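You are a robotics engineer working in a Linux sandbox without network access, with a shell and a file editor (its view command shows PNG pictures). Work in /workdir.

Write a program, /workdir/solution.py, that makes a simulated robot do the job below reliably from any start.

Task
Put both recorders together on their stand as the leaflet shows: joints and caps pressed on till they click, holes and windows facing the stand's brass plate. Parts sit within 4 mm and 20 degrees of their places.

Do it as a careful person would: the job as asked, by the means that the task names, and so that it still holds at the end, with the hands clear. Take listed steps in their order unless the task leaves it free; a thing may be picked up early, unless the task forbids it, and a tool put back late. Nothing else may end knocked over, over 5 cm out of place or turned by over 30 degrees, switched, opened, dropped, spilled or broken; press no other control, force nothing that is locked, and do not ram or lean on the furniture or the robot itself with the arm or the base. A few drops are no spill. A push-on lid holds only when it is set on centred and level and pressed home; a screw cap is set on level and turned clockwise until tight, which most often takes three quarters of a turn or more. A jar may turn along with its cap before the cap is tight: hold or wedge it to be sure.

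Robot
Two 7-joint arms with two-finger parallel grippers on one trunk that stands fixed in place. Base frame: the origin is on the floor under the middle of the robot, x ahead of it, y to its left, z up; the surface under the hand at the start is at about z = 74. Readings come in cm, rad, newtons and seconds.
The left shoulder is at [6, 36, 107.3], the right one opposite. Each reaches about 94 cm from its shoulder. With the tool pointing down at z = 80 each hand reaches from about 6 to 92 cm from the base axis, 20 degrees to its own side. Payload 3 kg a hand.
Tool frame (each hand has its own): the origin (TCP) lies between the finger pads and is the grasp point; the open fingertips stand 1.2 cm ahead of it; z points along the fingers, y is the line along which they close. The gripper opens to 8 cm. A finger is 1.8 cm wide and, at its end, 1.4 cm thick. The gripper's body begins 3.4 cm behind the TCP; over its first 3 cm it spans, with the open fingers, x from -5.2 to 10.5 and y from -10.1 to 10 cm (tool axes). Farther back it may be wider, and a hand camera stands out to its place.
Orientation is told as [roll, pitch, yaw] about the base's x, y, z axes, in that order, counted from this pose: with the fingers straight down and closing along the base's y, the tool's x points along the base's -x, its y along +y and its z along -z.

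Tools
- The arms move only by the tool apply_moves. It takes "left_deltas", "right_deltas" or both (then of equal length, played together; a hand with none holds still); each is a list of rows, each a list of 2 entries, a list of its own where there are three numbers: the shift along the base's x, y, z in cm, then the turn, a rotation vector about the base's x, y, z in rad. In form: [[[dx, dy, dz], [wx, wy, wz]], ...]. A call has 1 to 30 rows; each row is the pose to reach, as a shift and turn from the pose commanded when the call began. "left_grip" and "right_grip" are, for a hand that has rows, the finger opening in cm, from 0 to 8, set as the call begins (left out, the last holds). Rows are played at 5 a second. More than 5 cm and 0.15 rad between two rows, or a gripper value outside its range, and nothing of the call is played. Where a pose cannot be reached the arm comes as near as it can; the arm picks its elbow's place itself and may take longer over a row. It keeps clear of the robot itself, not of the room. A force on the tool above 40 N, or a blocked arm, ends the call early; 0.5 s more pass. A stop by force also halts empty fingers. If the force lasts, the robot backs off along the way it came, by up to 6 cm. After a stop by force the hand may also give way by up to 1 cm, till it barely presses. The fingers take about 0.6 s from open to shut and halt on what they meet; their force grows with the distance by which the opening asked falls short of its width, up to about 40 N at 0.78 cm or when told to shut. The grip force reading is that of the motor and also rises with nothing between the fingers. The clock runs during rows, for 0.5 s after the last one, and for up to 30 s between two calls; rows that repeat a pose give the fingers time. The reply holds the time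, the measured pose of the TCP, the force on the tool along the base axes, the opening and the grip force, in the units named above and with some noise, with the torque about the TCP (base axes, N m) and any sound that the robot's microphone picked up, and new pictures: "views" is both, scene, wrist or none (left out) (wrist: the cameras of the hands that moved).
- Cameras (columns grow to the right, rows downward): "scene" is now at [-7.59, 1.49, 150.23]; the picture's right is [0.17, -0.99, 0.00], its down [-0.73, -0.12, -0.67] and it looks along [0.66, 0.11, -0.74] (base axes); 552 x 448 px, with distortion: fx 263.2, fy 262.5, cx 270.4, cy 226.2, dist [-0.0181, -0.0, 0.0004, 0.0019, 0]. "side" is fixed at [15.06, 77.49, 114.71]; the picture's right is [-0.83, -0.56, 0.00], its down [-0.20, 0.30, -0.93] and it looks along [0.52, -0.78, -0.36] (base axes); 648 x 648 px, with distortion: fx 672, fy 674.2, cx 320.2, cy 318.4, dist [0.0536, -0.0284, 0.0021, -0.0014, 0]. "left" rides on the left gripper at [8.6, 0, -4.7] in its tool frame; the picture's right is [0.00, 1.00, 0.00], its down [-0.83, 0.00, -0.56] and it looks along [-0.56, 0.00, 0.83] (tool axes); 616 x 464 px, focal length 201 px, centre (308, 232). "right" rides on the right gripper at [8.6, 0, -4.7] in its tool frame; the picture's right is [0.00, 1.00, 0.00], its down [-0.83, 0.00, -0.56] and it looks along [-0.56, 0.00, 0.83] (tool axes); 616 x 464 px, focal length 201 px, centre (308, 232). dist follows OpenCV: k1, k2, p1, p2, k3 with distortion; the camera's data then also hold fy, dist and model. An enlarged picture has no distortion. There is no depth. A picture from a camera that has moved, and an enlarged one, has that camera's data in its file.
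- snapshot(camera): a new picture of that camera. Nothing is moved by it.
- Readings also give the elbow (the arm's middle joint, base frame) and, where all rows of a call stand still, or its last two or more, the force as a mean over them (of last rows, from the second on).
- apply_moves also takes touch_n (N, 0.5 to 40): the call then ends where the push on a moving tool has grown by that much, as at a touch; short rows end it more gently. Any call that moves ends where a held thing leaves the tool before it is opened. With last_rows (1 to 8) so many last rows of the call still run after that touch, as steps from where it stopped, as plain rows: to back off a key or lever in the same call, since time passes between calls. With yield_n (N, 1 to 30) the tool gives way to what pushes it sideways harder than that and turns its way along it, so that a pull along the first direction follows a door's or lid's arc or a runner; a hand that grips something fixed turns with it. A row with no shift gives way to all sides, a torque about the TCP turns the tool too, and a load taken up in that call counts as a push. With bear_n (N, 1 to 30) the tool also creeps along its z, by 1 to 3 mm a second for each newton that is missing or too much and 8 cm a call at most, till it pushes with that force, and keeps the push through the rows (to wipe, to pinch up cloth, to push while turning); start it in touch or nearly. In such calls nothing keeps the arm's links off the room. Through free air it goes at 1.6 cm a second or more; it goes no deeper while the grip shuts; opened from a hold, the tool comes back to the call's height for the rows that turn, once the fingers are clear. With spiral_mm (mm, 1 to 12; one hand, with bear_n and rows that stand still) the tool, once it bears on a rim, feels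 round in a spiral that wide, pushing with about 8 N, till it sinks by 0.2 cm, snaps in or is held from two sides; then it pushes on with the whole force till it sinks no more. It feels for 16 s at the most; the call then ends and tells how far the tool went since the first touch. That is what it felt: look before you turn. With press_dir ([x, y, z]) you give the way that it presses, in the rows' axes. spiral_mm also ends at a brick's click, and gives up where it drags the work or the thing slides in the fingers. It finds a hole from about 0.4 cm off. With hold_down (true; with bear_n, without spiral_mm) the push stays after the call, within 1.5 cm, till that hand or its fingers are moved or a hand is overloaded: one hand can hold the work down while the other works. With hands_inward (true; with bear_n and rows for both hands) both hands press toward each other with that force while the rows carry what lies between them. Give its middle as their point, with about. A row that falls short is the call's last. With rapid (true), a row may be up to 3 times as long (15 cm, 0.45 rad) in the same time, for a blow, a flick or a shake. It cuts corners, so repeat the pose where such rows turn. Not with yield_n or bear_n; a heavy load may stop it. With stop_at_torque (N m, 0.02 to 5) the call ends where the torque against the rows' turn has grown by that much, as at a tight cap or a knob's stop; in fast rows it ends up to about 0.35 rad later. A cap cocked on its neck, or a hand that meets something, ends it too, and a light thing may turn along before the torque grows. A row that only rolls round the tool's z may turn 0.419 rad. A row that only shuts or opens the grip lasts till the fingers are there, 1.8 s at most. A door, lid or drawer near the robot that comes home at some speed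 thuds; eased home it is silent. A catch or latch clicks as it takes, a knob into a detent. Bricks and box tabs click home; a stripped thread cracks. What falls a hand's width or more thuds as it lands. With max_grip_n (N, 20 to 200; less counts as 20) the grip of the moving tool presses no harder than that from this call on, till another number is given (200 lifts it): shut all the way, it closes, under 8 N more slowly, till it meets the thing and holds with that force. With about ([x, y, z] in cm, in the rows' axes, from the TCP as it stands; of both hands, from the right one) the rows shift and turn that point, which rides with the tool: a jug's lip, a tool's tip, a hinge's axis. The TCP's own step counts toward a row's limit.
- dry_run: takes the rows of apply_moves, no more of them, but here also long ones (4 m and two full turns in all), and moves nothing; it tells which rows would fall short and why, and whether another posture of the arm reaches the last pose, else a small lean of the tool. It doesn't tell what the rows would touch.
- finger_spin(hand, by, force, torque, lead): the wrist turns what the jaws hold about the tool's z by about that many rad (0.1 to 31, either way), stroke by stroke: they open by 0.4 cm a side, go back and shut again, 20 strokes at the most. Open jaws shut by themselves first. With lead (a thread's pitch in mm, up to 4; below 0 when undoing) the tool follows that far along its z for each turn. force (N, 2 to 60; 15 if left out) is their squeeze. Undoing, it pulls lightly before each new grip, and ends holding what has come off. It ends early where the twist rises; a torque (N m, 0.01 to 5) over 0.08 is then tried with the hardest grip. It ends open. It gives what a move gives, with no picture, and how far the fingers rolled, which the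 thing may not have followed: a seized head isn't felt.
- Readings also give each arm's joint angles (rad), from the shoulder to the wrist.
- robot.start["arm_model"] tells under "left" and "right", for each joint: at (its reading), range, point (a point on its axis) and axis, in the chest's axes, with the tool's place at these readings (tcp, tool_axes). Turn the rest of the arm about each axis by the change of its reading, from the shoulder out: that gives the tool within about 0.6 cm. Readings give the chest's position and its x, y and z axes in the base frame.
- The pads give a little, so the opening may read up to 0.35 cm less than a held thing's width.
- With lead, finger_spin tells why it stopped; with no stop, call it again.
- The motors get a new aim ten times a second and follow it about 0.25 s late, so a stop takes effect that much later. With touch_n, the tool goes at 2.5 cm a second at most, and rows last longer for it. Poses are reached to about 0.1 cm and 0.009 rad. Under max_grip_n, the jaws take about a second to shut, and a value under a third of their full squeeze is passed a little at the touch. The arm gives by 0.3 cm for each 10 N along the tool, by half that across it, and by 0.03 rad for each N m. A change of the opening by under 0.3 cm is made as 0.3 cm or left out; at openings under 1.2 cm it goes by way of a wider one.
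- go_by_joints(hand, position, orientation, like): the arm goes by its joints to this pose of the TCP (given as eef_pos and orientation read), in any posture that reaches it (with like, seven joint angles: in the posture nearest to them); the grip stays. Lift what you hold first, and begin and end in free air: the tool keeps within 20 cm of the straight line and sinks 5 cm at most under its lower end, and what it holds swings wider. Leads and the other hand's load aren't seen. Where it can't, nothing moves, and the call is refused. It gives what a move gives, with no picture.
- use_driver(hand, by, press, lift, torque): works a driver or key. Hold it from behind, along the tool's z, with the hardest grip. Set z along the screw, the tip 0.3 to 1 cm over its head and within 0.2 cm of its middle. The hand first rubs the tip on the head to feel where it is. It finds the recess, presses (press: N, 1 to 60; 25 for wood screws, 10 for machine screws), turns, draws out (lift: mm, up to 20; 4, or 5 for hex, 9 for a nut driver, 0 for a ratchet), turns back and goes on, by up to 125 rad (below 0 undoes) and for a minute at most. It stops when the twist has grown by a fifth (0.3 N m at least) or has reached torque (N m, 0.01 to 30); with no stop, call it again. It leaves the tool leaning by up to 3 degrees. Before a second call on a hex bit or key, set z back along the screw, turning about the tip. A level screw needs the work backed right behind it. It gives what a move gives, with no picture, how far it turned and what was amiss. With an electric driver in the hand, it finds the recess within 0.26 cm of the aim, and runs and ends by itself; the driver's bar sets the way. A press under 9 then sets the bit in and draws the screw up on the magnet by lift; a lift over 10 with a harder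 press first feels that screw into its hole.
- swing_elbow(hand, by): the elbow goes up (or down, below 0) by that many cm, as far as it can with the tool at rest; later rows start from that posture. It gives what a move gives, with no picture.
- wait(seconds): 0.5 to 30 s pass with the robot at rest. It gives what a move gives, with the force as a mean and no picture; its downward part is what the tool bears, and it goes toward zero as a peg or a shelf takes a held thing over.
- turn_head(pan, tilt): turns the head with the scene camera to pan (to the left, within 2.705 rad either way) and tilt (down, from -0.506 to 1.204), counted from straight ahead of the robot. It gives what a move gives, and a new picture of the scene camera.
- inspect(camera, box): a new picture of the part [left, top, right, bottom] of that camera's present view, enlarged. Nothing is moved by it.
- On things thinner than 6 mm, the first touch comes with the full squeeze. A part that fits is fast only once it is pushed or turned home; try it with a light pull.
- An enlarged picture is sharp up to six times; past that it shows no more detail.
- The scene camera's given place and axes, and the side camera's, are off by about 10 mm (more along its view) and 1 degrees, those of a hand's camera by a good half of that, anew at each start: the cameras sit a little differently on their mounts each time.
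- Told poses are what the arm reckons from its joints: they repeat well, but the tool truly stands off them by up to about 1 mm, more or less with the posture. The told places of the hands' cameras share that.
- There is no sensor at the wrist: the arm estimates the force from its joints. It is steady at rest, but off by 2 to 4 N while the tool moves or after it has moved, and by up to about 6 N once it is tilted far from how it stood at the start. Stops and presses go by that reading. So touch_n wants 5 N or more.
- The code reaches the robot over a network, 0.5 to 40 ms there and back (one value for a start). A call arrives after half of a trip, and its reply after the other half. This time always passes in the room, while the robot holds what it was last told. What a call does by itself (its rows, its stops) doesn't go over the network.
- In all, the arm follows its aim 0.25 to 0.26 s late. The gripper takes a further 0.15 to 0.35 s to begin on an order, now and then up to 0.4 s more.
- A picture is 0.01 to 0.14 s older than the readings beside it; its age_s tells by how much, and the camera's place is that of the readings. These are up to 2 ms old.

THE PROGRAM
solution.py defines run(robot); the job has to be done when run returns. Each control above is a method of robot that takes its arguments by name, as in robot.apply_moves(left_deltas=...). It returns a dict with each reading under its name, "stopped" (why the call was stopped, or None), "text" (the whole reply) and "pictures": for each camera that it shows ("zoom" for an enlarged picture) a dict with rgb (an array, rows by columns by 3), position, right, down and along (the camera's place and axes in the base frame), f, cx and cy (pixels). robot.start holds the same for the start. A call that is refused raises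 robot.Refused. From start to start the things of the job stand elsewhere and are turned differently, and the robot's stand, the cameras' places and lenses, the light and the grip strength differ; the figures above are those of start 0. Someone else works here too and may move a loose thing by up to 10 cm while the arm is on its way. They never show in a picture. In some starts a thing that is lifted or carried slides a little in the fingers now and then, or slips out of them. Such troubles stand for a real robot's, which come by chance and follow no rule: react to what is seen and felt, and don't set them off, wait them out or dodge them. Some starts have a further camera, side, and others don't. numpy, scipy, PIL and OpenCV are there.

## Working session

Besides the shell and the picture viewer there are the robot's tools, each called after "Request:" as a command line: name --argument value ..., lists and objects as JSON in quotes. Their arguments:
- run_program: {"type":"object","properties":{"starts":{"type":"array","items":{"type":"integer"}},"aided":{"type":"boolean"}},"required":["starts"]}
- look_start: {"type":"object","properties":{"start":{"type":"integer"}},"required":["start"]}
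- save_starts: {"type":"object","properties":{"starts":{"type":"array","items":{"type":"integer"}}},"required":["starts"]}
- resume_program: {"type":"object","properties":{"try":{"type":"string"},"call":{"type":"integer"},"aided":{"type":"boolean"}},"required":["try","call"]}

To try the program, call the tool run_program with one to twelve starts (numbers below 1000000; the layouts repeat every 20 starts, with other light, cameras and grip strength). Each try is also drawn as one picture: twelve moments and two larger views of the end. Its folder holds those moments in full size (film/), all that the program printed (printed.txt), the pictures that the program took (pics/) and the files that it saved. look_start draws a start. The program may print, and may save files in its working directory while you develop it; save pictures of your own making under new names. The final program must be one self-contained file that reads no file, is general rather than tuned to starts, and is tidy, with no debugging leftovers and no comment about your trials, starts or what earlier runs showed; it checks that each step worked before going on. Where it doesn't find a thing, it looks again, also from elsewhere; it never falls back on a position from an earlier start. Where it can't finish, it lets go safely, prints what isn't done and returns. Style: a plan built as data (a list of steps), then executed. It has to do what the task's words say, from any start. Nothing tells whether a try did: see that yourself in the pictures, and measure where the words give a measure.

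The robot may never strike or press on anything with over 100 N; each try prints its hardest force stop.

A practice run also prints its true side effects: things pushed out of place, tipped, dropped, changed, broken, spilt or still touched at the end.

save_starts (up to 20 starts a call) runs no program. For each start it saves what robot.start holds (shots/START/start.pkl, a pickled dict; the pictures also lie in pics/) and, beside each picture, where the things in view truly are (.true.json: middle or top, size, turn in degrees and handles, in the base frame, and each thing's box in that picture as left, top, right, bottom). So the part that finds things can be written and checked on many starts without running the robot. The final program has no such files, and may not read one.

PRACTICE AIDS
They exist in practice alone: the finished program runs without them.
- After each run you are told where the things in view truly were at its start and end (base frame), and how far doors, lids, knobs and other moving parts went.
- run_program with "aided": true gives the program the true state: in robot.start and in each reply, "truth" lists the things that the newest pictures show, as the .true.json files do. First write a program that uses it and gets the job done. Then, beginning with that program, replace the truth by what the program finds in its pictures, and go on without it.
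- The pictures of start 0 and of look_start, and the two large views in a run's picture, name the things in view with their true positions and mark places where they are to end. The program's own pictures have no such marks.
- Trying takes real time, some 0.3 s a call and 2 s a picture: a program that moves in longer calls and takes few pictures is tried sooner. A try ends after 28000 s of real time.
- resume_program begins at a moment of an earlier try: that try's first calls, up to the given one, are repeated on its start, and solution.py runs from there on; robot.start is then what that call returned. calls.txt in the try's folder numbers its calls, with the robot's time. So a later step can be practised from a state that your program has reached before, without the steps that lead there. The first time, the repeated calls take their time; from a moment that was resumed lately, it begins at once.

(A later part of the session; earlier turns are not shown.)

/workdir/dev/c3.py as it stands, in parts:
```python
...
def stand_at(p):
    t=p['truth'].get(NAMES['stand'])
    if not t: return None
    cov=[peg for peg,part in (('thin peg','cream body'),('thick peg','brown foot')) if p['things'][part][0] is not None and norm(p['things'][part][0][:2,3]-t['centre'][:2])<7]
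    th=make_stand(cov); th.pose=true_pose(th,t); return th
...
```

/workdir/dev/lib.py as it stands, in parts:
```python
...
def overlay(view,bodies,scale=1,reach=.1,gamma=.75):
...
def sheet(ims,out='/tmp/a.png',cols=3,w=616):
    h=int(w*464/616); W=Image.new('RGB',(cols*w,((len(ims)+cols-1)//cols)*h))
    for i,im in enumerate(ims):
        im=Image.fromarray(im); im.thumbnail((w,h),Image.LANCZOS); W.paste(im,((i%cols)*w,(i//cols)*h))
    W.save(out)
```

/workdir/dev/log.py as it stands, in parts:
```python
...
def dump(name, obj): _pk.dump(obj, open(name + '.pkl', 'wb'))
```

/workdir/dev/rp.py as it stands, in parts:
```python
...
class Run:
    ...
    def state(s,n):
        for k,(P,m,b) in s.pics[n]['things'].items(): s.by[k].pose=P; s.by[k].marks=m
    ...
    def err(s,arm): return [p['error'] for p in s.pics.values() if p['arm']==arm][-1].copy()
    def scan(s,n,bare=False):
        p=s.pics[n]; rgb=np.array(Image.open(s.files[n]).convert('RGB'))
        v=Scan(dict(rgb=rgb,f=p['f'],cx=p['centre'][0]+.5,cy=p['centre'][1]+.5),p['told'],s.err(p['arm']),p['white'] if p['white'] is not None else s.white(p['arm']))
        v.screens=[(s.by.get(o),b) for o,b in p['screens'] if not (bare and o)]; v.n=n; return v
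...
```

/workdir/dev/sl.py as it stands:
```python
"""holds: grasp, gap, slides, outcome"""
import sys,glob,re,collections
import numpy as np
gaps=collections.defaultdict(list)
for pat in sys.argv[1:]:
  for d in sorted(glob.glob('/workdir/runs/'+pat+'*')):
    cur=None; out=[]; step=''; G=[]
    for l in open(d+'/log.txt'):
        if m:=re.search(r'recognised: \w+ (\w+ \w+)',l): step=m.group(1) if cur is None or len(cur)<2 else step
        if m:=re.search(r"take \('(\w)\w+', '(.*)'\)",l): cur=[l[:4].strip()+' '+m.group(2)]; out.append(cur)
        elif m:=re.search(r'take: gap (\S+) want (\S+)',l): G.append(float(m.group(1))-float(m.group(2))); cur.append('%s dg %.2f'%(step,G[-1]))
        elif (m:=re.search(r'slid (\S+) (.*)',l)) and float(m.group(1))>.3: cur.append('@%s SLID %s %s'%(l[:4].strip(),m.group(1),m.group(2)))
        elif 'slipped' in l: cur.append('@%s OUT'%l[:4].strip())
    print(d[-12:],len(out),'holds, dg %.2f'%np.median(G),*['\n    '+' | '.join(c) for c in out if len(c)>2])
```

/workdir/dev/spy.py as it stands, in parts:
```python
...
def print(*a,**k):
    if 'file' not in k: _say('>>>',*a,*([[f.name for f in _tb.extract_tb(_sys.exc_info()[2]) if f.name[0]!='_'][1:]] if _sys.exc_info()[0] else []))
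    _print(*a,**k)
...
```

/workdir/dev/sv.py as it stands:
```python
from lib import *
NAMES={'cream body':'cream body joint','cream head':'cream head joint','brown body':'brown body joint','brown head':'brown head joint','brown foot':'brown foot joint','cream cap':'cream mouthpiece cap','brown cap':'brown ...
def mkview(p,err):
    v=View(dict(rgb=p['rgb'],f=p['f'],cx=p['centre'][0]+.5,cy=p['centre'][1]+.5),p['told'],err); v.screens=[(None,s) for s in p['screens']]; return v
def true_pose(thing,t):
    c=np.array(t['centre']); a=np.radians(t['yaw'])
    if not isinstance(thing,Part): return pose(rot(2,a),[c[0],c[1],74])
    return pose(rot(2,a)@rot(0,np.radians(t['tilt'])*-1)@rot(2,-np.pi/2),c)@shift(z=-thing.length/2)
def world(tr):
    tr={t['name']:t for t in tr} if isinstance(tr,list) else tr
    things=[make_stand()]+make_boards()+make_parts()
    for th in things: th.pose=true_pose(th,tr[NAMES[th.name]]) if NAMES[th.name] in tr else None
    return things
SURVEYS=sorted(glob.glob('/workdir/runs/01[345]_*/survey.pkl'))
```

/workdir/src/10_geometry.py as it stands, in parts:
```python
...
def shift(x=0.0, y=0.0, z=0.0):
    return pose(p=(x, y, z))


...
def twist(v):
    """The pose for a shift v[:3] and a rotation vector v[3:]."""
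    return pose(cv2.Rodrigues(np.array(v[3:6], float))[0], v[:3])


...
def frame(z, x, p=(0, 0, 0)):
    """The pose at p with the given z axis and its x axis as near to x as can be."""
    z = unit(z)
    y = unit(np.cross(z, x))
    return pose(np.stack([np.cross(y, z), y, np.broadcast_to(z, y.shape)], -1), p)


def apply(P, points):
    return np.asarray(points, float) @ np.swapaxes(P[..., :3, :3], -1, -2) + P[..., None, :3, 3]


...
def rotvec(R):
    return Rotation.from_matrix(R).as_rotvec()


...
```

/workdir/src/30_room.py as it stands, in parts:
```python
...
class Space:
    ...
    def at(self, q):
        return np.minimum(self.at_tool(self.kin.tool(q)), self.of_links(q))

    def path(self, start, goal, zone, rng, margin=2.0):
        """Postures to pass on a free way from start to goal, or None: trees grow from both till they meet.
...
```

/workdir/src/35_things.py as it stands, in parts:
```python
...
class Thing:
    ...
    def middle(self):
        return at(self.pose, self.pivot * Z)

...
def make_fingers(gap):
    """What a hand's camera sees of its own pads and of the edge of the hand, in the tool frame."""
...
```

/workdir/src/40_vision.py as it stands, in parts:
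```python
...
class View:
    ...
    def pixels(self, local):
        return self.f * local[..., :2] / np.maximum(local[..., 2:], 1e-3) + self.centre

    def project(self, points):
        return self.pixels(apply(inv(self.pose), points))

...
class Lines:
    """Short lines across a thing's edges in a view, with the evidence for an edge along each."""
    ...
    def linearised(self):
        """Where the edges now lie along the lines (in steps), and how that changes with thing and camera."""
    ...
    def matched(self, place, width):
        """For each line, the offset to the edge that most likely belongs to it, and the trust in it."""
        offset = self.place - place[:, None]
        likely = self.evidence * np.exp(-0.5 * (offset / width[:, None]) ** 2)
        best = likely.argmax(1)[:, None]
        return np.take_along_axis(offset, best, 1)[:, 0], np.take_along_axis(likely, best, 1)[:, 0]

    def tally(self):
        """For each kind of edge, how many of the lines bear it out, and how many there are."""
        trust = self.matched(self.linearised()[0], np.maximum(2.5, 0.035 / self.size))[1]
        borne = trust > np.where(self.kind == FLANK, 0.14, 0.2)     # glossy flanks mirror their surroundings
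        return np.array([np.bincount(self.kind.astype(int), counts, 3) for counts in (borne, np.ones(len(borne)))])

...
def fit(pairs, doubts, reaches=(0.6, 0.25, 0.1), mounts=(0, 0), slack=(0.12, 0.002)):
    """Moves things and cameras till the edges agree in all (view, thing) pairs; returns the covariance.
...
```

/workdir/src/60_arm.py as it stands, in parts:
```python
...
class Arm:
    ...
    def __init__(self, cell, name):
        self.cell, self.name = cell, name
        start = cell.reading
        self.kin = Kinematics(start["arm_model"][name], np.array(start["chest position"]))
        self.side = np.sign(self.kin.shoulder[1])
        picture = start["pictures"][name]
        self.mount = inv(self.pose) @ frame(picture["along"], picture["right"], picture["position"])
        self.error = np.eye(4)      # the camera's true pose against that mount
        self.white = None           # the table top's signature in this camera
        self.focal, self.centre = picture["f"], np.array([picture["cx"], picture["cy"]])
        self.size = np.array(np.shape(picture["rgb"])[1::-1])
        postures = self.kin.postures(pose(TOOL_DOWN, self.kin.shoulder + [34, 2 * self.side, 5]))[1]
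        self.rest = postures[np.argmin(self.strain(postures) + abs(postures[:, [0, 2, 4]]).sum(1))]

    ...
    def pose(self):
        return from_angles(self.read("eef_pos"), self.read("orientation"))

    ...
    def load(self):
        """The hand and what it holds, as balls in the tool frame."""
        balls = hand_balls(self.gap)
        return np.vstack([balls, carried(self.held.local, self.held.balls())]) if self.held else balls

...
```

```bash
cd /workdir/dev && cat > c6.py <<'EOF'
"""is the told focal length true?"""
from c3 import *
def data(R,a,count=14):
    ns=[n for n,p in R.pics.items() if p['arm']==a and 'look_at_fingers' not in p['stack'] and p['truth'][NAMES['stand']]['n']==n]
    parked=[n for n in ns if 'watch_stand' in R.pics[n]['stack']][:1]
    ns=[n for n in ns if 'watch_stand' not in R.pics[n]['stack'] and len(Lines(R.scan(n,True),stand_at(R.pics[n]),.5).points)>70]
    ns=parked+ns[::max(1,len(ns)//count)]; pairs=[]
    for n in ns:
        th=stand_at(R.pics[n]); v=R.scan(n); v.screens=[(o,b) for o,b in v.screens if o is not R.stand]; pairs.append((v,th))
    for n,p in R.pics.items():
        if 'look_at_fingers' in p['stack'] and p['arm']==a:
            v=R.scan(n); v.screens=[]; f=make_fingers(p['gap']); f.pose=p['tool']; pairs.append((v,f))
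    return pairs
def solve(pairs,err,extra=1):
    for v,_ in pairs: v.error=err; v.f0=v.f
    x=np.zeros(7); doubt=np.array([.5]*3+[.02]*3+[.03*extra+1e-7])
    for reach in (1.6,1.2,.8,.6,.4,.3,.2,.15):
        found=[l for l in (Lines(v,t,reach if t.name=='stand' else min(reach,.25)) for v,t in pairs) if len(l.points)]
        for width in (7,5,3.5,2.5):
            H=np.diag(doubt**-2.); b=-x/doubt**2
            for l in found:
                place,_,J=l.linearised(); local=apply(inv(l.view.pose)@l.thing.pose,l.points)
                J=np.c_[J,((l.view.pixels(local)-l.view.centre)*l.normal).sum(1)/l.step]
                off,tr=l.matched(place,np.maximum(width,.025/l.size)); noise=np.hypot(.02/l.size,np.maximum(.4/l.step,.5))
                w=tr*l.weight/noise**2/max(1,len(place)/60); H=H+J.T@(J*w[:,None]); b=b+J.T@(w*off)
            s=np.linalg.solve(H,b); x+=s; err[:]=err@twist(s[:6])
            for v,_ in pairs: v.f=v.f0*(1+x[6])
    sup=[(lambda t:t[0].sum()/t[1].sum())(l.tally()) for l in found]
    for v,_ in pairs: v.f=v.f0
    return x[6],np.sqrt(inv(H)[6,6]),np.mean(sup[:-2]),np.mean(sup[-2:])
if __name__=='__main__':
  for r in sys.argv[1:]:
    R=Run(r); s=r[-8:]
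    for a in ('left','right'):
        pairs=data(R,a); s+=' | %s n%d'%(a[0],len(pairs))
        s+=' s %.2f %.2f'%solve(pairs,R.err(a),0)[2:]; e=R.err(a); o=solve(pairs,e); s+=' -> f %+.1f%% +-%.2f s %.2f %.2f'%(100*o[0],100*o[1],*o[2:])
    print(s,flush=True)
EOF
export OMP_NUM_THREADS=1 OPENBLAS_NUM_THREADS=1; (python c6.py $(cd ../runs; ls -d 025_*) > /tmp/c1a.txt 2>&1 &) ; python c6.py $(cd ../runs; ls -d 026_*); sleep 8; cat /tmp/c1a.txt
```

```text
start212 | l n9 s 0.95 0.85 -> f -0.3% +-0.04 s 0.94 1.00 | r n13 s 0.94 1.00 -> f +0.2% +-0.04 s 0.94 1.00
start213 | l n23 s 0.99 0.99 -> f +0.1% +-0.03 s 0.99 0.99 | r n20 s 0.64 0.95 -> f +1.7% +-0.03 s 0.65 0.67
start214 | l n9 s 0.98 1.00 -> f +0.5% +-0.04 s 0.97 1.00 | r n7 s 0.92 0.99 -> f +0.1% +-0.03 s 0.91 0.99
start215 | l n12 s 0.98 1.00 -> f +0.2% +-0.03 s 0.98 1.00 | r n15 s 0.95 0.34 -> f +1.3% +-0.04 s 0.96 0.48
start216 | l n10 s 0.76 1.00 -> f +0.4% +-0.03 s 0.76 0.99 | r n11 s 0.93 0.94 -> f +0.4% +-0.03 s 0.93 1.00
start217 | l n9 s 0.90 1.00 -> f +0.3% +-0.03 s 0.90 1.00 | r n10 s 0.89 0.97 -> f +0.1% +-0.04 s 0.89 0.97
start218 | l n8 s 0.93 0.76 -> f +0.6% +-0.04 s 0.93 1.00 | r n5 s 0.97 1.00 -> f +0.2% +-0.04 s 0.96 1.00
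start219 | l n10 s 0.89 1.00 -> f +0.3% +-0.03 s 0.92 1.00 | r n9 s 0.99 1.00 -> f +0.2% +-0.04 s 0.99 1.00
start227 | l n6 s 0.99 0.99 -> f +0.4% +-0.04 s 0.98 0.99 | r n11 s 0.97 0.52 -> f +0.6% +-0.03 s 0.96 0.97
start230 | l n8 s 0.82 1.00 -> f +0.6% +-0.04 s 0.84 1.00 | r n10 s 0.96 1.00 -> f +0.3% +-0.04 s 0.97 1.00
start232 | l n12 s 0.91 1.00 -> f -0.1% +-0.06 s 0.92 1.00 | r n13 s 0.93 1.00 -> f +0.6% +-0.04 s 0.93 0.97
start235 | l n11 s 0.74 1.00 -> f -0.7% +-0.04 s 0.74 1.00 | r n13 s 0.94 0.34 -> f +0.7% +-0.03 s 0.94 0.91
start200 | l n9 s 0.80 1.00 -> f +0.6% +-0.04 s 0.93 0.94 | r n7 s 0.99 1.00 -> f -0.4% +-0.04 s 0.99 1.00
start201 | l n13 s 0.93 0.85 -> f +0.2% +-0.03 s 0.93 0.98 | r n7 s 0.91 1.00 -> f +0.2% +-0.03 s 0.92 1.00
start202 | l n20 s 0.94 1.00 -> f +0.2% +-0.03 s 0.94 1.00 | r n11 s 0.95 0.84 -> f +0.5% +-0.03 s 0.95 0.99
start203 | l n17 s 0.95 0.71 -> f +0.3% +-0.03 s 0.95 1.00 | r n8 s 0.96 1.00 -> f +0.4% +-0.03 s 0.97 1.00
start204 | l n17 s 0.89 1.00 -> f +0.2% +-0.03 s 0.90 1.00 | r n18 s 0.86 0.69 -> f +0.9% +-0.03 s 0.87 0.81
start205 | l n12 s 0.88 0.76 -> f +0.6% +-0.03 s 0.93 1.00 | r n19 s 0.96 0.41 -> f +0.6% +-0.03 s 0.95 1.00
start206 | l n11 s 0.94 1.00 -> f -0.0% +-0.04 s 0.94 1.00 | r n6 s 0.99 1.00 -> f +0.3% +-0.04 s 0.99 0.99
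start207 | l n16 s 0.88 0.32 -> f +1.0% +-0.03 s 0.87 0.84 | r n14 s 0.98 0.55 -> f +0.3% +-0.02 s 0.97 0.99
start208 | l n11 s 0.95 1.00 -> f +0.5% +-0.04 s 0.99 1.00 | r n9 s 0.99 0.71 -> f +0.3% +-0.03 s 0.99 0.95
start209 | l n10 s 0.88 1.00 -> f +0.6% +-0.04 s 0.87 0.99 | r n11 s 0.98 0.73 -> f +0.2% +-0.03 s 0.98 0.99
start210 | l n7 s 0.98 0.99 -> f +0.3% +-0.05 s 1.00 0.99 | r n5 s 0.98 1.00 -> f -0.0% +-0.05 s 0.98 1.00
start211 | l n9 s 0.94 1.00 -> f +0.1% +-0.04 s 0.93 1.00 | r n8 s 0.99 1.00 -> f +0.1% +-0.04 s 0.99 1.00
```

```bash
cd /workdir/dev && cat > c7.py <<'EOF'
from c6 import *
R=Run(sys.argv[1]); pairs=data(R,sys.argv[2]); e=R.err(sys.argv[2]); o=solve(pairs,e); print(o,e[:3,3],np.degrees(rotvec(e[:3,:3])))
ims=[]
for v,t in pairs:
    v.f=v.f0*(1+o[0]); l=Lines(v,t,.15); ta=l.tally(); print(v.n,R.pics[v.n]['stack'][-3:-1],ta.sum(1),round(v.f))
    if t.name!='stand': continue
    im=overlay(v,[t]); c=v.project(t.middle[None])[0]; w=int(min(200,14*v.f/norm(v.pose[:3,3]-t.middle))); x,y=np.clip(c,[w,w*.75],[616-w,464-w*.75]).astype(int)
    im=cv2.resize(im[max(0,y-int(w*.75)):y+int(w*.75),x-w:x+w],(400,300)); cv2.putText(im,str(v.n),(4,14),0,.5,(255,255,0)); ims.append(im)
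sheet(ims[:12],cols=4,w=400)
EOF
python c7.py 026_start213 right
```

```text
(np.float64(0.016675027052896387), np.float64(0.0003002689915043029), np.float64(0.653365146390485), np.float64(0.671875)) [ 0.106  0.572 -0.175] [ 0.212 -0.055 -0.547]
34 ['make_way', 'watch_stand'] [168. 213.] 663
19 ['get_bearings', 'overview'] [ 93. 122.] 527
21 ['get_bearings', 'overview'] [160. 191.] 716
126 ['mount', 'measure_joint'] [ 85. 116.] 527
130 ['mount', 'measure_joint'] [ 68. 101.] 650
142 ['survey', 'overview'] [183. 198.] 362
145 ['survey', 'overview'] [93. 96.] 420
161 ['mount', 'measure_joint'] [118. 136.] 441
189 ['examine', 'close_up'] [112. 150.] 802
217 ['mount', 'measure_joint'] [63. 92.] 704
226 ['mount', 'measure_joint'] [  6. 117.] 812
238 ['deliver', 'mount'] [  9. 111.] 812
400 ['mount', 'measure_joint'] [47. 85.] 782
405 ['mount', 'measure_joint'] [60. 61.] 862
416 ['deliver', 'mount'] [65. 71.] 869Traceback (most recent call last):
  File "/workdir/dev/c7.py", line 5, in <module>
    v.f=v.f0*(1+o[0]); l=Lines(v,t,.15); ta=l.tally(); print(v.n,R.pics[v.n]['stack'][-3:-1],ta.sum(1),round(v.f))
                                            ~~~~~~~^^
  File "/workdir/src/40_vision.py", line 129, in tally
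    trust = self.matched(self.linearised()[0], np.maximum(2.5, 0.035 / self.size))[1]
                         ~~~~~~~~~~~~~~~^^
  File "/workdir/src/40_vision.py", line 112, in linearised
    place = ((view.pixels(local) - self.start) * self.normal).sum(1) / self.step
                                   ^^^^^^^^^^
AttributeError: 'Lines' object has no attribute 'start'
```

View /tmp/a.png

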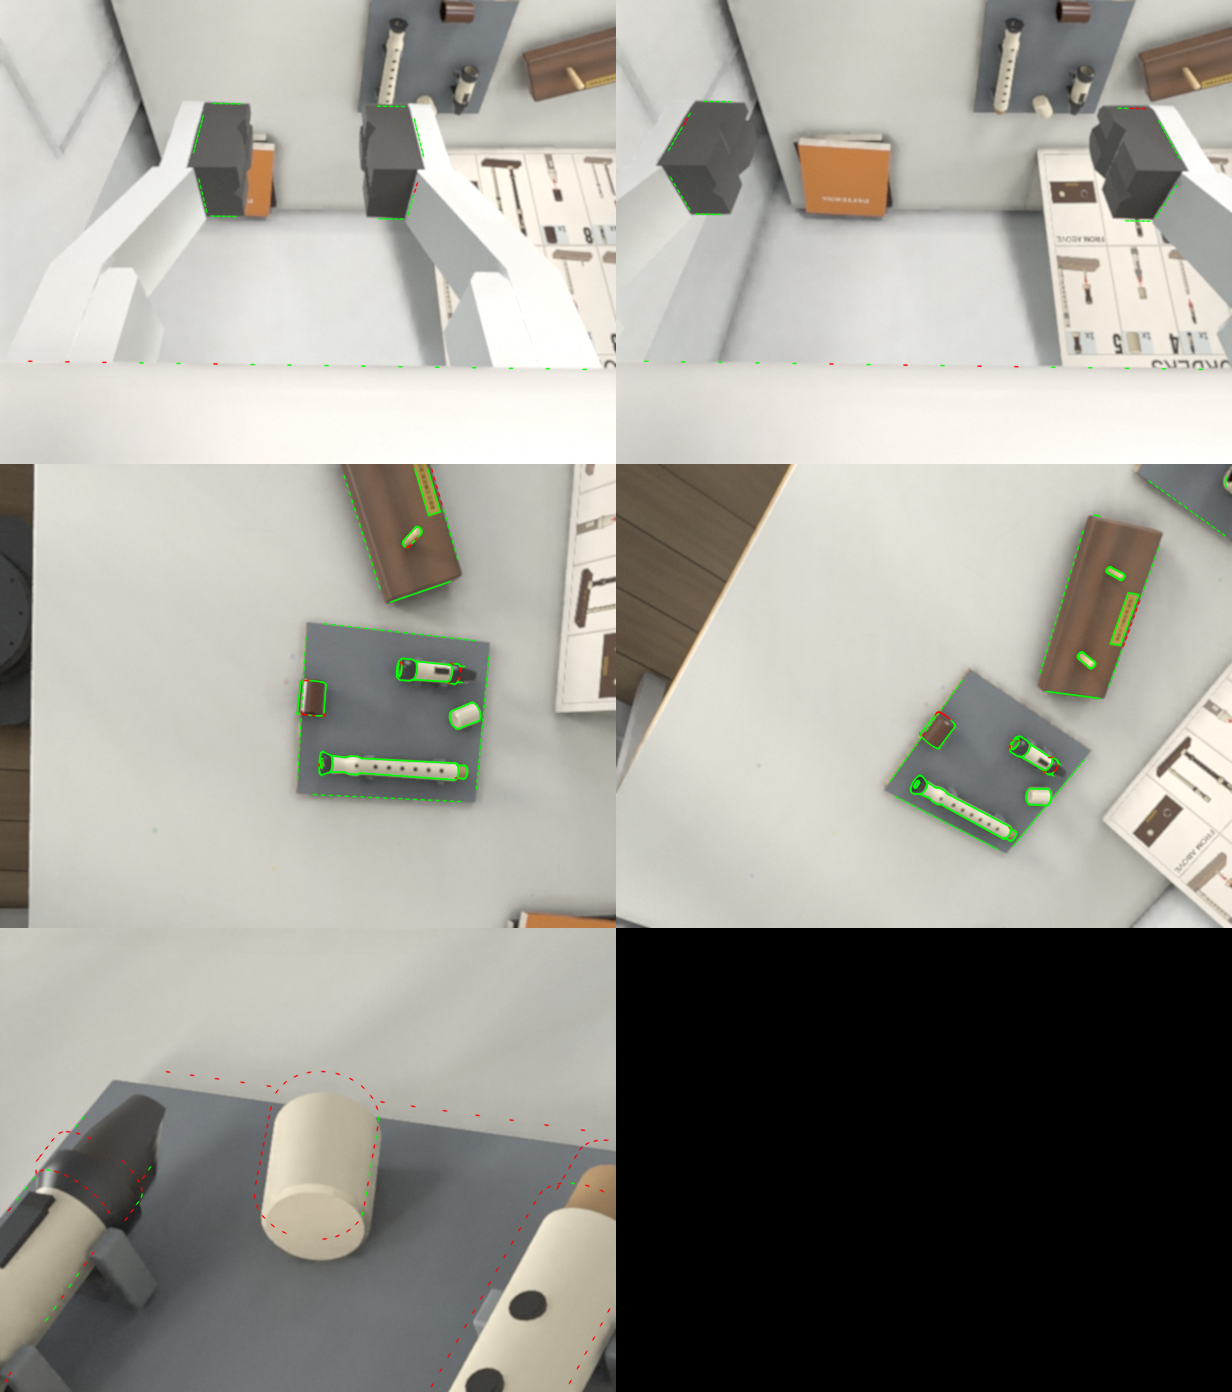

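```bash
cd /workdir/dev && cat > c7.py <<'EOF'
from c6 import *
import json
R=Run(sys.argv[1]); pairs=data(R,sys.argv[2]); e=R.err(sys.argv[2])
ims=[]
for v,t in pairs:
    v.error=e.copy()
    if t.name!='stand' or len(Lines(v,t,.15).points)<40: continue
    j=json.load(open(R.files[v.n].replace('.png','.json'))); T=frame(j['along'],j['right'],j['position']); d=inv(T)@v.told
    im=overlay(v,[t]); c=v.project(t.middle[None])[0]; w=int(min(200,14*v.f/norm(v.pose[:3,3]-t.middle))); x,y=np.clip(c,[w,w*.75],[616-w,464-w*.75]).astype(int)
    im=cv2.resize(im[max(0,y-int(w*.75)):y+int(w*.75),x-w:x+w],(400,300)); cv2.putText(im,str(v.n),(4,14),0,.5,(255,255,0)); ims.append(im)
    p0=at(inv(v.pose),t.middle); fit([(v,t)],{t:np.zeros(6)},(1.6,1.2,.8,.8,.6,.4,.2,.15),mounts=(.4,.012)); p1=at(inv(v.pose),t.middle)
    print(v.n,R.pics[v.n]['stack'][-2],'s %.2f'%t.support,'at',p0.round(),'shift',(p1-p0).round(2),'world',(v.pose[:3,:3]@(p1-p0)).round(2),'told diff',d[:3,3].round(2),np.degrees(rotvec(d[:3,:3])).round(2))
sheet(ims[:12],cols=4,w=400)
EOF
python c7.py 026_start213 right
```

```text
34 watch_stand s 0.79 at [40. 10. 56.] shift [ 0.56  0.32 -0.34] world [0.06 0.56 0.46] told diff [ 0.01 -0.04 -0.01] [-0.03 -0.04 -0.04]
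19 overview s 0.93 at [  9. -33.  55.] shift [ 0.23 -0.36  0.55] world [ 0.31  0.32 -0.53] told diff [-0.14 -0.01  0.02] [-0.11 -0.08 -0.01]
21 overview s 0.95 at [ 20. -29.  83.] shift [0.12 0.02 0.01] world [0.11 0.05 0.03] told diff [-0.08  0.01 -0.04] [ 0.03 -0.17 -0.08]
126 measure_joint s 0.90 at [ 3.  1. 37.] shift [0.13 0.15 0.08] world [ 0.02 -0.18 -0.12] told diff [-0.14  0.13 -0.03] [-0.04 -0.02 -0.01]
130 measure_joint s 0.90 at [  7. -10.  30.] shift [0.03 0.01 0.03] world [ 0.01  0.02 -0.04] told diff [-0.02  0.16 -0.02] [ 0.01 -0.06 -0.01]
142 overview s 0.93 at [-19.   8.  53.] shift [-0.18  0.72  0.24] world [-0.22  0.74 -0.1 ] told diff [0.01 0.13 0.03] [-0.01 -0.05  0.07]
145 overview s 0.95 at [-8. 15. 56.] shift [0.2  0.74 0.34] world [ 0.04  0.71 -0.44] told diff [ 0.01  0.14 -0.01] [-0.05 -0.04 -0.06]
161 measure_joint s 0.91 at [ 3.  0. 34.] shift [0.04 0.19 0.08] world [-0.03 -0.1  -0.18] told diff [-0.13  0.12 -0.08] [-0.05 -0.03 -0.02]
189 close_up s 0.88 at [-3.  0. 57.] shift [0.15 0.55 0.32] world [0.23 0.5  0.36] told diff [0.01 0.02 0.02] [-0.05 -0.09 -0.03]
217 measure_joint s 0.93 at [  2. -11.  35.] shift [0.   0.25 0.1 ] world [0.13 0.23 0.05] told diff [ 0.02  0.11 -0.05] [-0.07 -0.04 -0.12]
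226 measure_joint s 0.93 at [-6. -1. 38.] shift [0.38 0.15 0.11] world [0.3  0.06 0.3 ] told diff [-0.06 -0.   -0.02] [-0.05 -0.13 -0.07]
238 mount s 0.96 at [-6. -1. 38.] shift [0.45 0.18 0.13] world [0.35 0.07 0.35] told diff [-0.06 -0.01 -0.02] [-0.06 -0.07 -0.06]
400 measure_joint s 0.88 at [ 4. -8. 28.] shift [ 0.02 -0.11  0.37] world [ 0.11  0.36 -0.06] told diff [0.01 0.06 0.01] [ 0.02 -0.02  0.  ]
405 measure_joint s 0.97 at [ 0. -4. 33.] shift [-0.06  0.15  0.21] world [-0.13  0.06 -0.22] told diff [-0.09  0.1   0.09] [-0.08 -0.11  0.01]
416 mount s 0.97 at [ 0. -4. 33.] shift [-0.05  0.12  0.19] world [-0.12  0.07 -0.19] told diff [-0.1   0.1   0.07] [-0.09 -0.07 -0.04]
569 mount s 0.92 at [-5. 11. 42.] shift [0.11 0.12 0.01] world [-0.01 -0.15 -0.06] told diff [-0.15  0.1   0.03] [-0.02 -0.04 -0.05]
```

View /tmp/a.png

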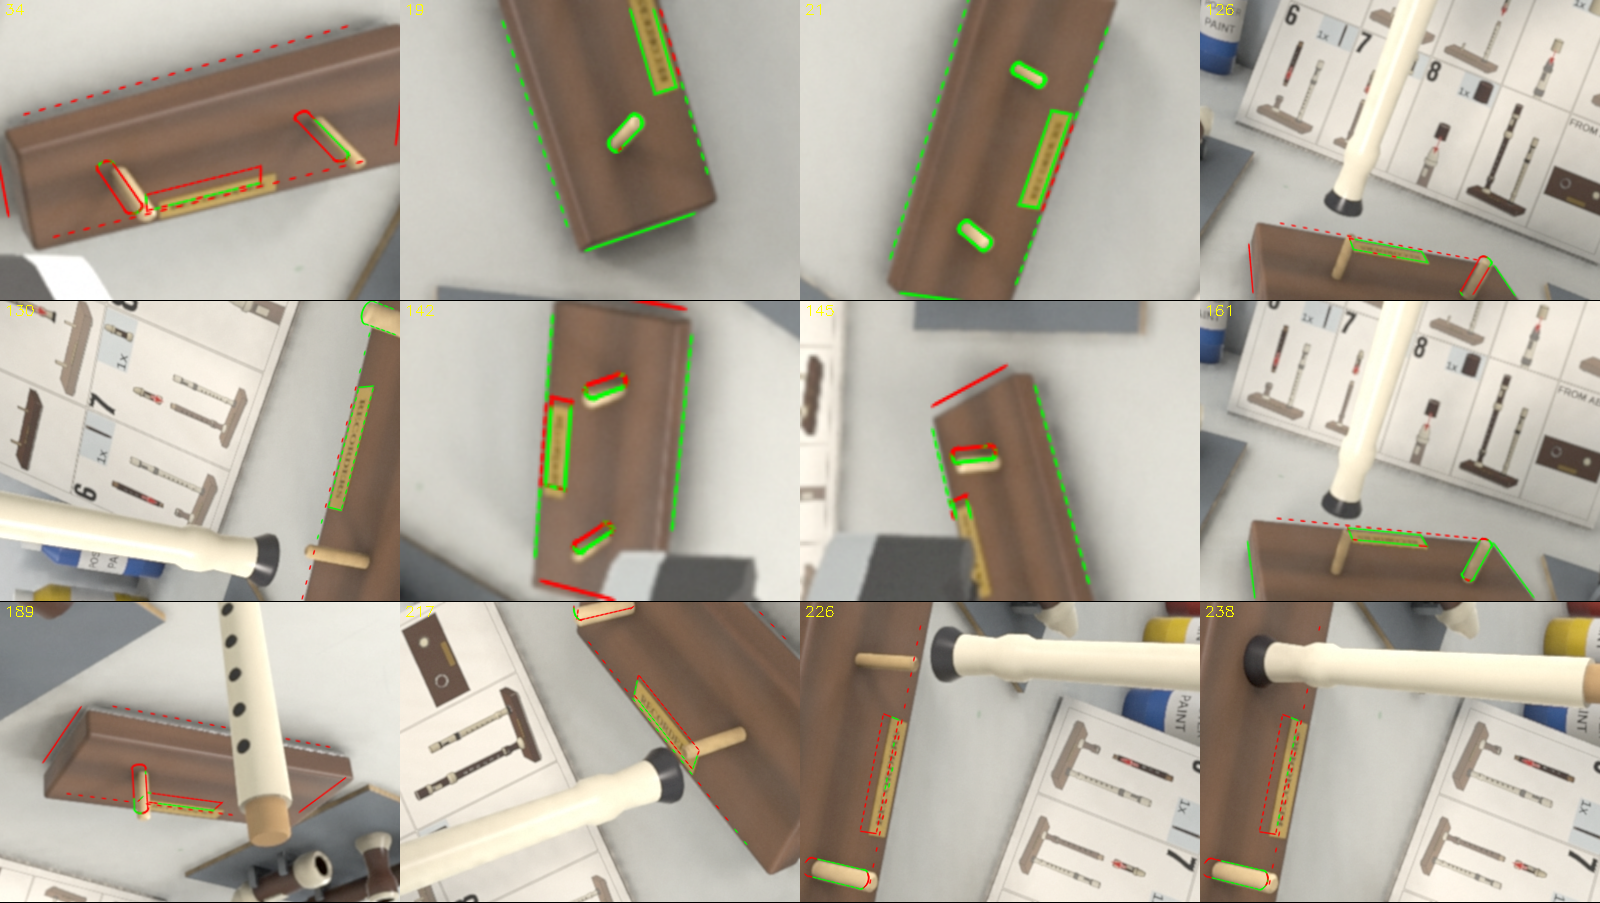

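```bash
cd /workdir/dev && cat > c8.py <<'EOF'
"""per-view linear systems (each converged by itself), then compare error models"""
from c6 import *
import json
def systems(R,a):
    f=R.d+'/sys_%s.pkl'%a
    if os.path.exists(f): return pickle.load(open(f,'rb'))
    e=R.err(a); out=[]
    for v,t in data(R,a,24):
        v.error=e.copy(); fingers=t.name!='stand'
        if not fingers and len(Lines(v,t,.15).points)<60: continue
        fit([(v,t)],{t:np.zeros(6)},(.25,.15,.1) if fingers else (1.6,1.2,.8,.8,.6,.4,.2,.15),mounts=(.1,.005) if fingers else (.4,.012))
        if t.support<.8: continue
        l=Lines(v,t,.15); place,_,J=l.linearised(); off,tr=l.matched(place,np.maximum(2.5,.025/l.size)); noise=np.hypot(.02/l.size,np.maximum(.4/l.step,.5))
        w=tr*l.weight/noise**2/max(1,len(place)/60)
        j=json.load(open(R.files[v.n].replace('.png','.json')))
        out.append(dict(n=v.n,fingers=fingers,world=apply(t.pose,l.points),uv=l.start+l.normal*(off*l.step)[:,None],normal=l.normal,w=np.sqrt(w)/l.step,f=v.f,c=v.centre,told=v.told,json=frame(j['along'],j['right'],j['position']),tool=R.pics[v.n]['tool']))
    pickle.dump(out,open(f,'wb')); return out
from scipy.optimize import least_squares
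def resid(x,S,e,key='told'):
    r=[]
    for s in S:
        B=np.eye(4) if s['fingers'] else shift(60,0,90)@twist(x[6:12])@shift(-60,0,-90)
        L=apply(inv(B@s['told' if s['fingers'] else key]@e@twist(x[:6])),s['world']); u=L[:,:2]/L[:,2:]; u=u*(1+x[12]+x[13]*(u**2).sum(1,keepdims=True))+x[14:16]
        r.append((((u*s['f']+s['c'])-s['uv'])*s['normal']).sum(1)*s['w'])
    return r
def model(S,e,free,key='told'):
    d=np.array([.5]*3+[.02]*3+[.3]*3+[.01]*3+[.03,.03,.02,.02]); m=np.zeros(16,bool); m[free]=True
    def full(y): x=np.zeros(16); x[m]=y*d[m]; return x
    o=least_squares(lambda y:np.r_[np.concatenate(resid(full(y),S,e,key)),y],np.zeros(m.sum()))
    return np.sqrt(np.mean(o.fun**2)),full(o.x)
if __name__=='__main__':
  M=list(range(6))
  for r in sys.argv[1:]:
    R=Run(r)
    for a in ('left','right'):
        S=systems(R,a); e=R.err(a); s='%s %s n%2d now %.2f'%(r[-3:],a[0],len(S),np.sqrt(np.mean(np.concatenate(resid(np.zeros(16),S,e))**2)))
        s+=' mount %.2f json %.2f'%(model(S,e,M)[0],model(S,e,M,'json')[0])
        c,x=model(S,e,M+[12]); s+=' | f %.2f (%+.1f)'%(c,100*x[12])
        c,x=model(S,e,M+[12,13]); s+=' | fk %.2f (%+.1f %+.1f)'%(c,100*x[12],100*x[13])
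        c,x=model(S,e,M+[12,14,15]); s+=' | fc %.2f (%+.1f %s)'%(c,100*x[12],(201*x[14:]).round(1))
        c,x=model(S,e,list(range(12))); s+=' | base %.2f %s %s'%(c,x[6:9].round(2),np.degrees(x[9:12]).round(1))
        print(s,flush=True)
EOF
export OMP_NUM_THREADS=1 OPENBLAS_NUM_THREADS=1; (python c8.py $(cd ../runs; ls -d 025_*) > /tmp/c1a.txt 2>&1 &) ; python c8.py $(cd ../runs; ls -d 026_*)
```

```text
212 l n 9 now 1.04 mount 0.88 json 0.67 | f 0.83 (-0.3) | fk 0.77 (-0.8 +0.7) | fc 0.79 (-0.6 [ 0.8 -0.2]) | base 0.58 [-0.02 -0.03  0.09] [-0.  -0.   0.1]
212 r n 7 now 0.82 mount 0.45 json 1.14 | f 0.45 (+0.1) | fk 0.44 (+0.0 +0.4) | fc 0.42 (+0.1 [ 0.2 -1.2]) | base 0.34 [-0.05 -0.03 -0.01] [ 0.  -0.   0.3]
213 l n23 now 1.16 mount 0.73 json 1.02 | f 0.73 (+0.1) | fk 0.73 (+0.1 -0.2) | fc 0.69 (+0.2 [-1.2  0.3]) | base 0.69 [0.05 0.05 0.03] [-0.3  0.2  0. ]
213 r n16 now 4.04 mount 2.48 json 2.55 | f 2.45 (+0.4) | fk 2.18 (-0.3 +6.7) | fc 2.41 (-0.1 [2.4 3.6]) | base 2.25 [ 0.07 -0.16 -0.1 ] [ 0.2 -0.   0.1]
214 l n 8 now 0.94 mount 0.62 json 0.92 | f 0.50 (+0.5) | fk 0.49 (+0.6 -0.3) | fc 0.48 (+0.5 [-0.5  0.5]) | base 0.34 [ 0.11  0.08 -0.01] [-0.1  0.   0.4]
214 r n 7 now 2.05 mount 0.79 json 1.05 | f 0.79 (+0.1) | fk 0.79 (+0.0 +0.0) | fc 0.77 (-0.3 [-0.4  1.8]) | base 0.56 [-0.02  0.03 -0.05] [-0.2 -0.2  0.3]
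215 l n12 now 1.26 mount 0.73 json 1.46 | f 0.65 (+0.3) | fk 0.63 (+0.5 -0.3) | fc 0.64 (+0.4 [-0.3 -0.2]) | base 0.62 [ 0.09  0.11 -0.03] [-0.4  0.1 -0.2]
215 r n13 now 2.45 mount 1.24 json 1.49 | f 0.95 (+1.1) | fk 0.94 (+1.2 -0.6) | fc 0.94 (+1.3 [0.8 0.3]) | base 0.54 [ 0.18 -0.16 -0.04] [0.1 0.3 0. ]
216 l n 8 now 1.38 mount 1.06 json 1.03 | f 1.03 (+0.2) | fk 0.87 (-0.2 +1.5) | fc 0.89 (-0.5 [2.3 2. ]) | base 0.95 [-0.13  0.07  0.05] [-0.2 -0.4 -0.4]
216 r n 7 now 0.90 mount 0.74 json 0.54 | f 0.54 (+0.5) | fk 0.51 (+0.7 -0.3) | fc 0.52 (+0.5 [0.3 0.3]) | base 0.42 [ 0.09 -0.13 -0.1 ] [ 0.4  0.2 -0.4]
217 l n 8 now 0.98 mount 0.71 json 1.25 | f 0.70 (+0.1) | fk 0.70 (+0.1 -0.0) | fc 0.66 (-0.1 [-0.1  1.2]) | base 0.36 [-0.04  0.04 -0.02] [-0.1 -0.   0.5]
217 r n 8 now 1.38 mount 0.86 json 1.10 | f 0.86 (-0.0) | fk 0.84 (+0.2 -0.5) | fc 0.81 (+0.1 [0.8 0.6]) | base 0.41 [-0.03 -0.01 -0.07] [ 0.2 -0.1  0.4]
218 l n 8 now 1.13 mount 0.85 json 1.17 | f 0.62 (+0.6) | fk 0.62 (+0.6 +0.0) | fc 0.61 (+0.6 [-0.2  0.2]) | base 0.61 [-0.03  0.25 -0.01] [-0.6 -0.2 -0.6]
218 r n 5 now 1.08 mount 0.48 json 0.69 | f 0.45 (+0.2) | fk 0.42 (-0.2 +0.9) | fc 0.43 (-0.2 [-0.6  1.4]) | base 0.38 [-0.05 -0.01 -0.14] [ 0.2 -0.1 -0.1]
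219 l n10 now 1.58 mount 1.08 json 0.75 | f 0.99 (+0.4) | fk 0.98 (+0.3 +0.4) | fc 0.87 (+0.8 [-0.1 -2.3]) | base 0.68 [-0.06  0.08  0.1 ] [-0.4 -0.1  0.3]
219 r n 8 now 1.22 mount 0.83 json 0.53 | f 0.79 (+0.3) | fk 0.79 (+0.4 -0.3) | fc 0.77 (+0.7 [ 0.5 -1.8]) | base 0.48 [ 0.13  0.06 -0.01] [-0.2  0.1  0.4]
227 l n 5 now 0.86 mount 0.65 json 0.65 | f 0.43 (+0.6) | fk 0.41 (+0.8 -0.6) | fc 0.42 (+0.8 [-0.4 -0.8]) | base 0.35 [ 0.14  0.06 -0.04] [ 0.3 -0.   0.4]
227 r n 8 now 1.38 mount 0.99 json 2.09 | f 0.64 (+0.7) | fk 0.64 (+0.7 -0.0) | fc 0.59 (+0.7 [0.5 0.7]) | base 0.70 [ 0.06 -0.25 -0.15] [ 1. -0. -0.]
230 l n 6 now 1.79 mount 1.13 json 1.02 | f 1.12 (-0.1) | fk 1.10 (-0.2 +0.3) | fc 0.89 (+0.5 [-0.6 -4.6]) | base 0.46 [0.07 0.02 0.04] [ 0.  -0.1  0.2]
230 r n 8 now 1.60 mount 0.67 json 1.40 | f 0.64 (+0.2) | fk 0.64 (+0.1 +0.3) | fc 0.62 (+0.4 [ 0.7 -0.4]) | base 0.38 [-0.05 -0.14 -0.04] [ 0.1 -0.1  0.3]
232 l n 9 now 1.14 mount 0.89 json 0.95 | f 0.88 (-0.2) | fk 0.86 (+0.1 -0.3) | fc 0.81 (+0.1 [-0.9  0.9]) | base 0.47 [-0.07 -0.17  0.05] [0.3 0.  0.4]
232 r n 9 now 1.30 mount 0.88 json 0.94 | f 0.79 (+0.5) | fk 0.79 (+0.4 +0.5) | fc 0.77 (+0.5 [-0.5 -1.6]) | base 0.64 [ 0.02 -0.08  0.12] [ 0.3 -0.1  0.1]
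235 l n11 now 2.49 mount 2.19 json 2.17 | f 2.11 (-0.6) | fk 2.01 (-1.2 +1.3) | fc 2.00 (-1.1 [ 2.  -1.8]) | base 0.97 [ 0.11 -0.17 -0.12] [-0.2 -0.1 -0.1]
235 r n 9 now 0.93 mount 0.86 json 0.88 | f 0.63 (+0.7) | fk 0.61 (+0.8 -0.7) | fc 0.62 (+0.8 [ 0.6 -0.5]) | base 0.49 [ 0.09 -0.11 -0.02] [ 0.2  0.  -0.1]
```

```bash
cd /workdir && sed -n 299,306p runs/026_start215/calls.txt | cut -c1-260; grep -l "slipped" runs/02[1-6]*/log.txt; python dev/sl.py 021 022 024 025 | grep -B1 OUT | cut -c1-150; grep -h "leaflet middle" -o -r runs/026_start215/printed.txt | head -1; cat truth.py | head -30
```

```text
299 412.0 s apply_moves
300 414.3 s apply_moves
301 414.3 s inspect
302 414.4 s inspect
303 416.4 s go_by_joints
304 418.1 s go_by_joints
305 418.1 s inspect
306 419.9 s go_by_joints
runs/024_start119/log.txt
runs/025_start203/log.txt
runs/025_start204/log.txt
runs/025_start207/log.txt
runs/026_start215/log.txt
024_start119 10 holds, dg 0.07 
    230 z1.4 t-0 a-1 s0.4 | cream cap dg 0.07 | @237 OUT 
--
025_start203 12 holds, dg 0.07 
    277 z4.9 t15 a177 s0.4 | brown foot dg 0.03 | @287 OUT
--
    470 z5.2 t-0 a3 s0.0 | brown head dg 0.08 | @481 SLID 0.34 z5.5 t-0 a3 s0.2 
    552 z2.8 t90 a-43 s0.0 | brown cap dg 0.15 | @567 OUT
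--
025_start207 12 holds, dg 0.07 
    221 z4.8 t90 a-176 s0.0 | brown foot dg 0.13 | @253 OUT 
    576 z0.5 t-0 a2 s0.4 | brown cap dg 0.10 | @583 OUT
import json,glob,pickle
def truth(s):
    d={}
    for f in sorted(glob.glob(f'shots/{s}/pics/*.true.json')):
        for t in json.load(open(f))['things']:
            d[t['name']]=t
    return d
if __name__=='__main__':
  for s in range(20):
    st=pickle.load(open(f'shots/{s}/start.pkl','rb'))
    print('---',s,list(st['pictures']),st['left_eef_pos'],st['right_eef_pos'],st['chest position'],st['head pan, tilt'])
    for n,t in sorted(truth(s).items()):
        print('  %-24s'%n,t['centre'],t['size'],t['yaw'],t['tilt'],t['foot_top_z'])
```

```bash
cd /workdir/dev && cat > d1.py <<'EOF'
from rp import *
for r,n,name in (('024_start119',237,'cream cap'),('025_start203',287,'brown foot'),('025_start204',567,'brown cap'),('025_start207',253,'brown foot'),('025_start207',583,'brown cap'),('026_start215',303,'brown foot'),('026_start215',375,'brown foot')):
    R=Run(r); b=max(k for k in R.pics if k<=n); tb=R.pics[b]['truth'][NAMES[name]]
    a=[k for k in R.pics if k>n and R.pics[k]['truth'][NAMES[name]]['n']>n]; ta=R.pics[a[min(2,len(a)-1)]]['truth'][NAMES[name]] if a else None
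    R.state(b); mid=np.mean([x.middle for x in R.boards],0)
    print(r,n,name,'last seen',b,tb['centre'],'->',ta and ta['centre'],ta and ta['yaw'],'middle',mid[:2].round(),'stand',R.stand.middle[:2].round())
    print('   ',[l.split(' ',1)[1].strip() for l in open(R.d+'/calls.txt') if n-4<=int(l.split()[0])<=n])
    print('   ',[l[20:150].strip() for l in open(R.d+'/log.txt') if 'slipped' in l and int(l[:4])==n])
T=Run('026_start215').pics; print([v for p in T.values() for k,v in p['truth'].items() if 'leaf' in k][-1])
EOF
python d1.py
```

```text
024_start119 237 cream cap last seen 234 [47.7, -21.6, 75.7] -> [44.6, -23.8, 75.1] 126.0 middle [61. -1.] stand [60. -1.]
    ['322.0 s apply_moves', '322.0 s inspect', '324.2 s apply_moves', '326.1 s apply_moves', '327.9 s apply_moves']
    [">>> cream cap: the cream cap slipped out of the fingers ['attend_to', 'fetch', 'glide', 'rows', 'call']"]
025_start203 287 brown foot last seen 286 [40.1, -17.0, 82.4] -> [47.9, 7.8, 76.9] -93.0 middle [60.  5.] stand [59.  8.]
    ['389.9 s apply_moves', '392.2 s apply_moves', '392.2 s inspect', '392.3 s inspect', '394.8 s go_by_joints']
    [">>> brown foot: the brown foot slipped out of the fingers ['deliver', 'mount', 'travel', 'swing', 'call']"]
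025_start204 567 brown cap last seen 565 [52.4, 6.1, 95.6] -> [42.0, 13.6, 75.7] 170.0 middle [69.  1.] stand [63.  1.]
    ['763.0 s go_by_joints', '765.0 s go_by_joints', '765.0 s inspect', '767.5 s go_by_joints', '769.5 s go_by_joints']
    [">>> brown cap: the brown cap slipped out of the fingers ['deliver', 'mount', 'travel', 'swing', 'call']"]
025_start207 253 brown foot last seen 251 [53.2, 6.9, 83.8] -> [43.6, 10.4, 75.4] 176.0 middle [61.  8.] stand [58.  7.]
    ['339.8 s go_by_joints', '341.8 s go_by_joints', '341.8 s inspect', '344.1 s go_by_joints', '346.3 s go_by_joints']
    [">>> brown foot: the brown foot slipped out of the fingers ['deliver', 'mount', 'travel', 'swing', 'call']"]
025_start207 583 brown cap last seen 580 [59.7, -14.8, 76.0] -> [32.0, 24.3, 2.1] -11.0 middle [61.  8.] stand [58.  7.]
    ['779.5 s apply_moves', '779.5 s inspect', '781.5 s apply_moves', '783.2 s apply_moves', '785.5 s apply_moves']
    [">>> brown cap: the brown cap slipped out of the fingers ['attend_to', 'fetch', 'glide', 'rows', 'call']"]
026_start215 303 brown foot last seen 302 [70.5, 26.0, 84.5] -> [65.7, 10.5, 76.0] -179.0 middle [70. -7.] stand [70. -7.]
    ['412.0 s apply_moves', '414.3 s apply_moves', '414.3 s inspect', '414.4 s inspect', '416.4 s go_by_joints']
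    [">>> brown foot: the brown foot slipped out of the fingers ['deliver', 'mount', 'travel', 'swing', 'call']"]
026_start215 375 brown foot last seen 374 [69.4, -12.3, 86.5] -> [84.4, -1.2, 75.4] 109.0 middle [70. -7.] stand [70. -7.]
    ['503.5 s apply_moves', '505.8 s apply_moves', '505.8 s inspect', '505.9 s inspect', '507.2 s go_by_joints']
    [">>> brown foot: the brown foot slipped out of the fingers ['deliver', 'mount', 'travel', 'swing', 'call']"]
{'name': 'recorder leaflet', 'centre': [98.4, -8.6, 87.3], 'size': [42.0, 19.3, 26.5], 'yaw': -92.0, 'tilt': 0, 'foot_top_z': [74.0, 100.5], 'n': 539, 'held': False}
```

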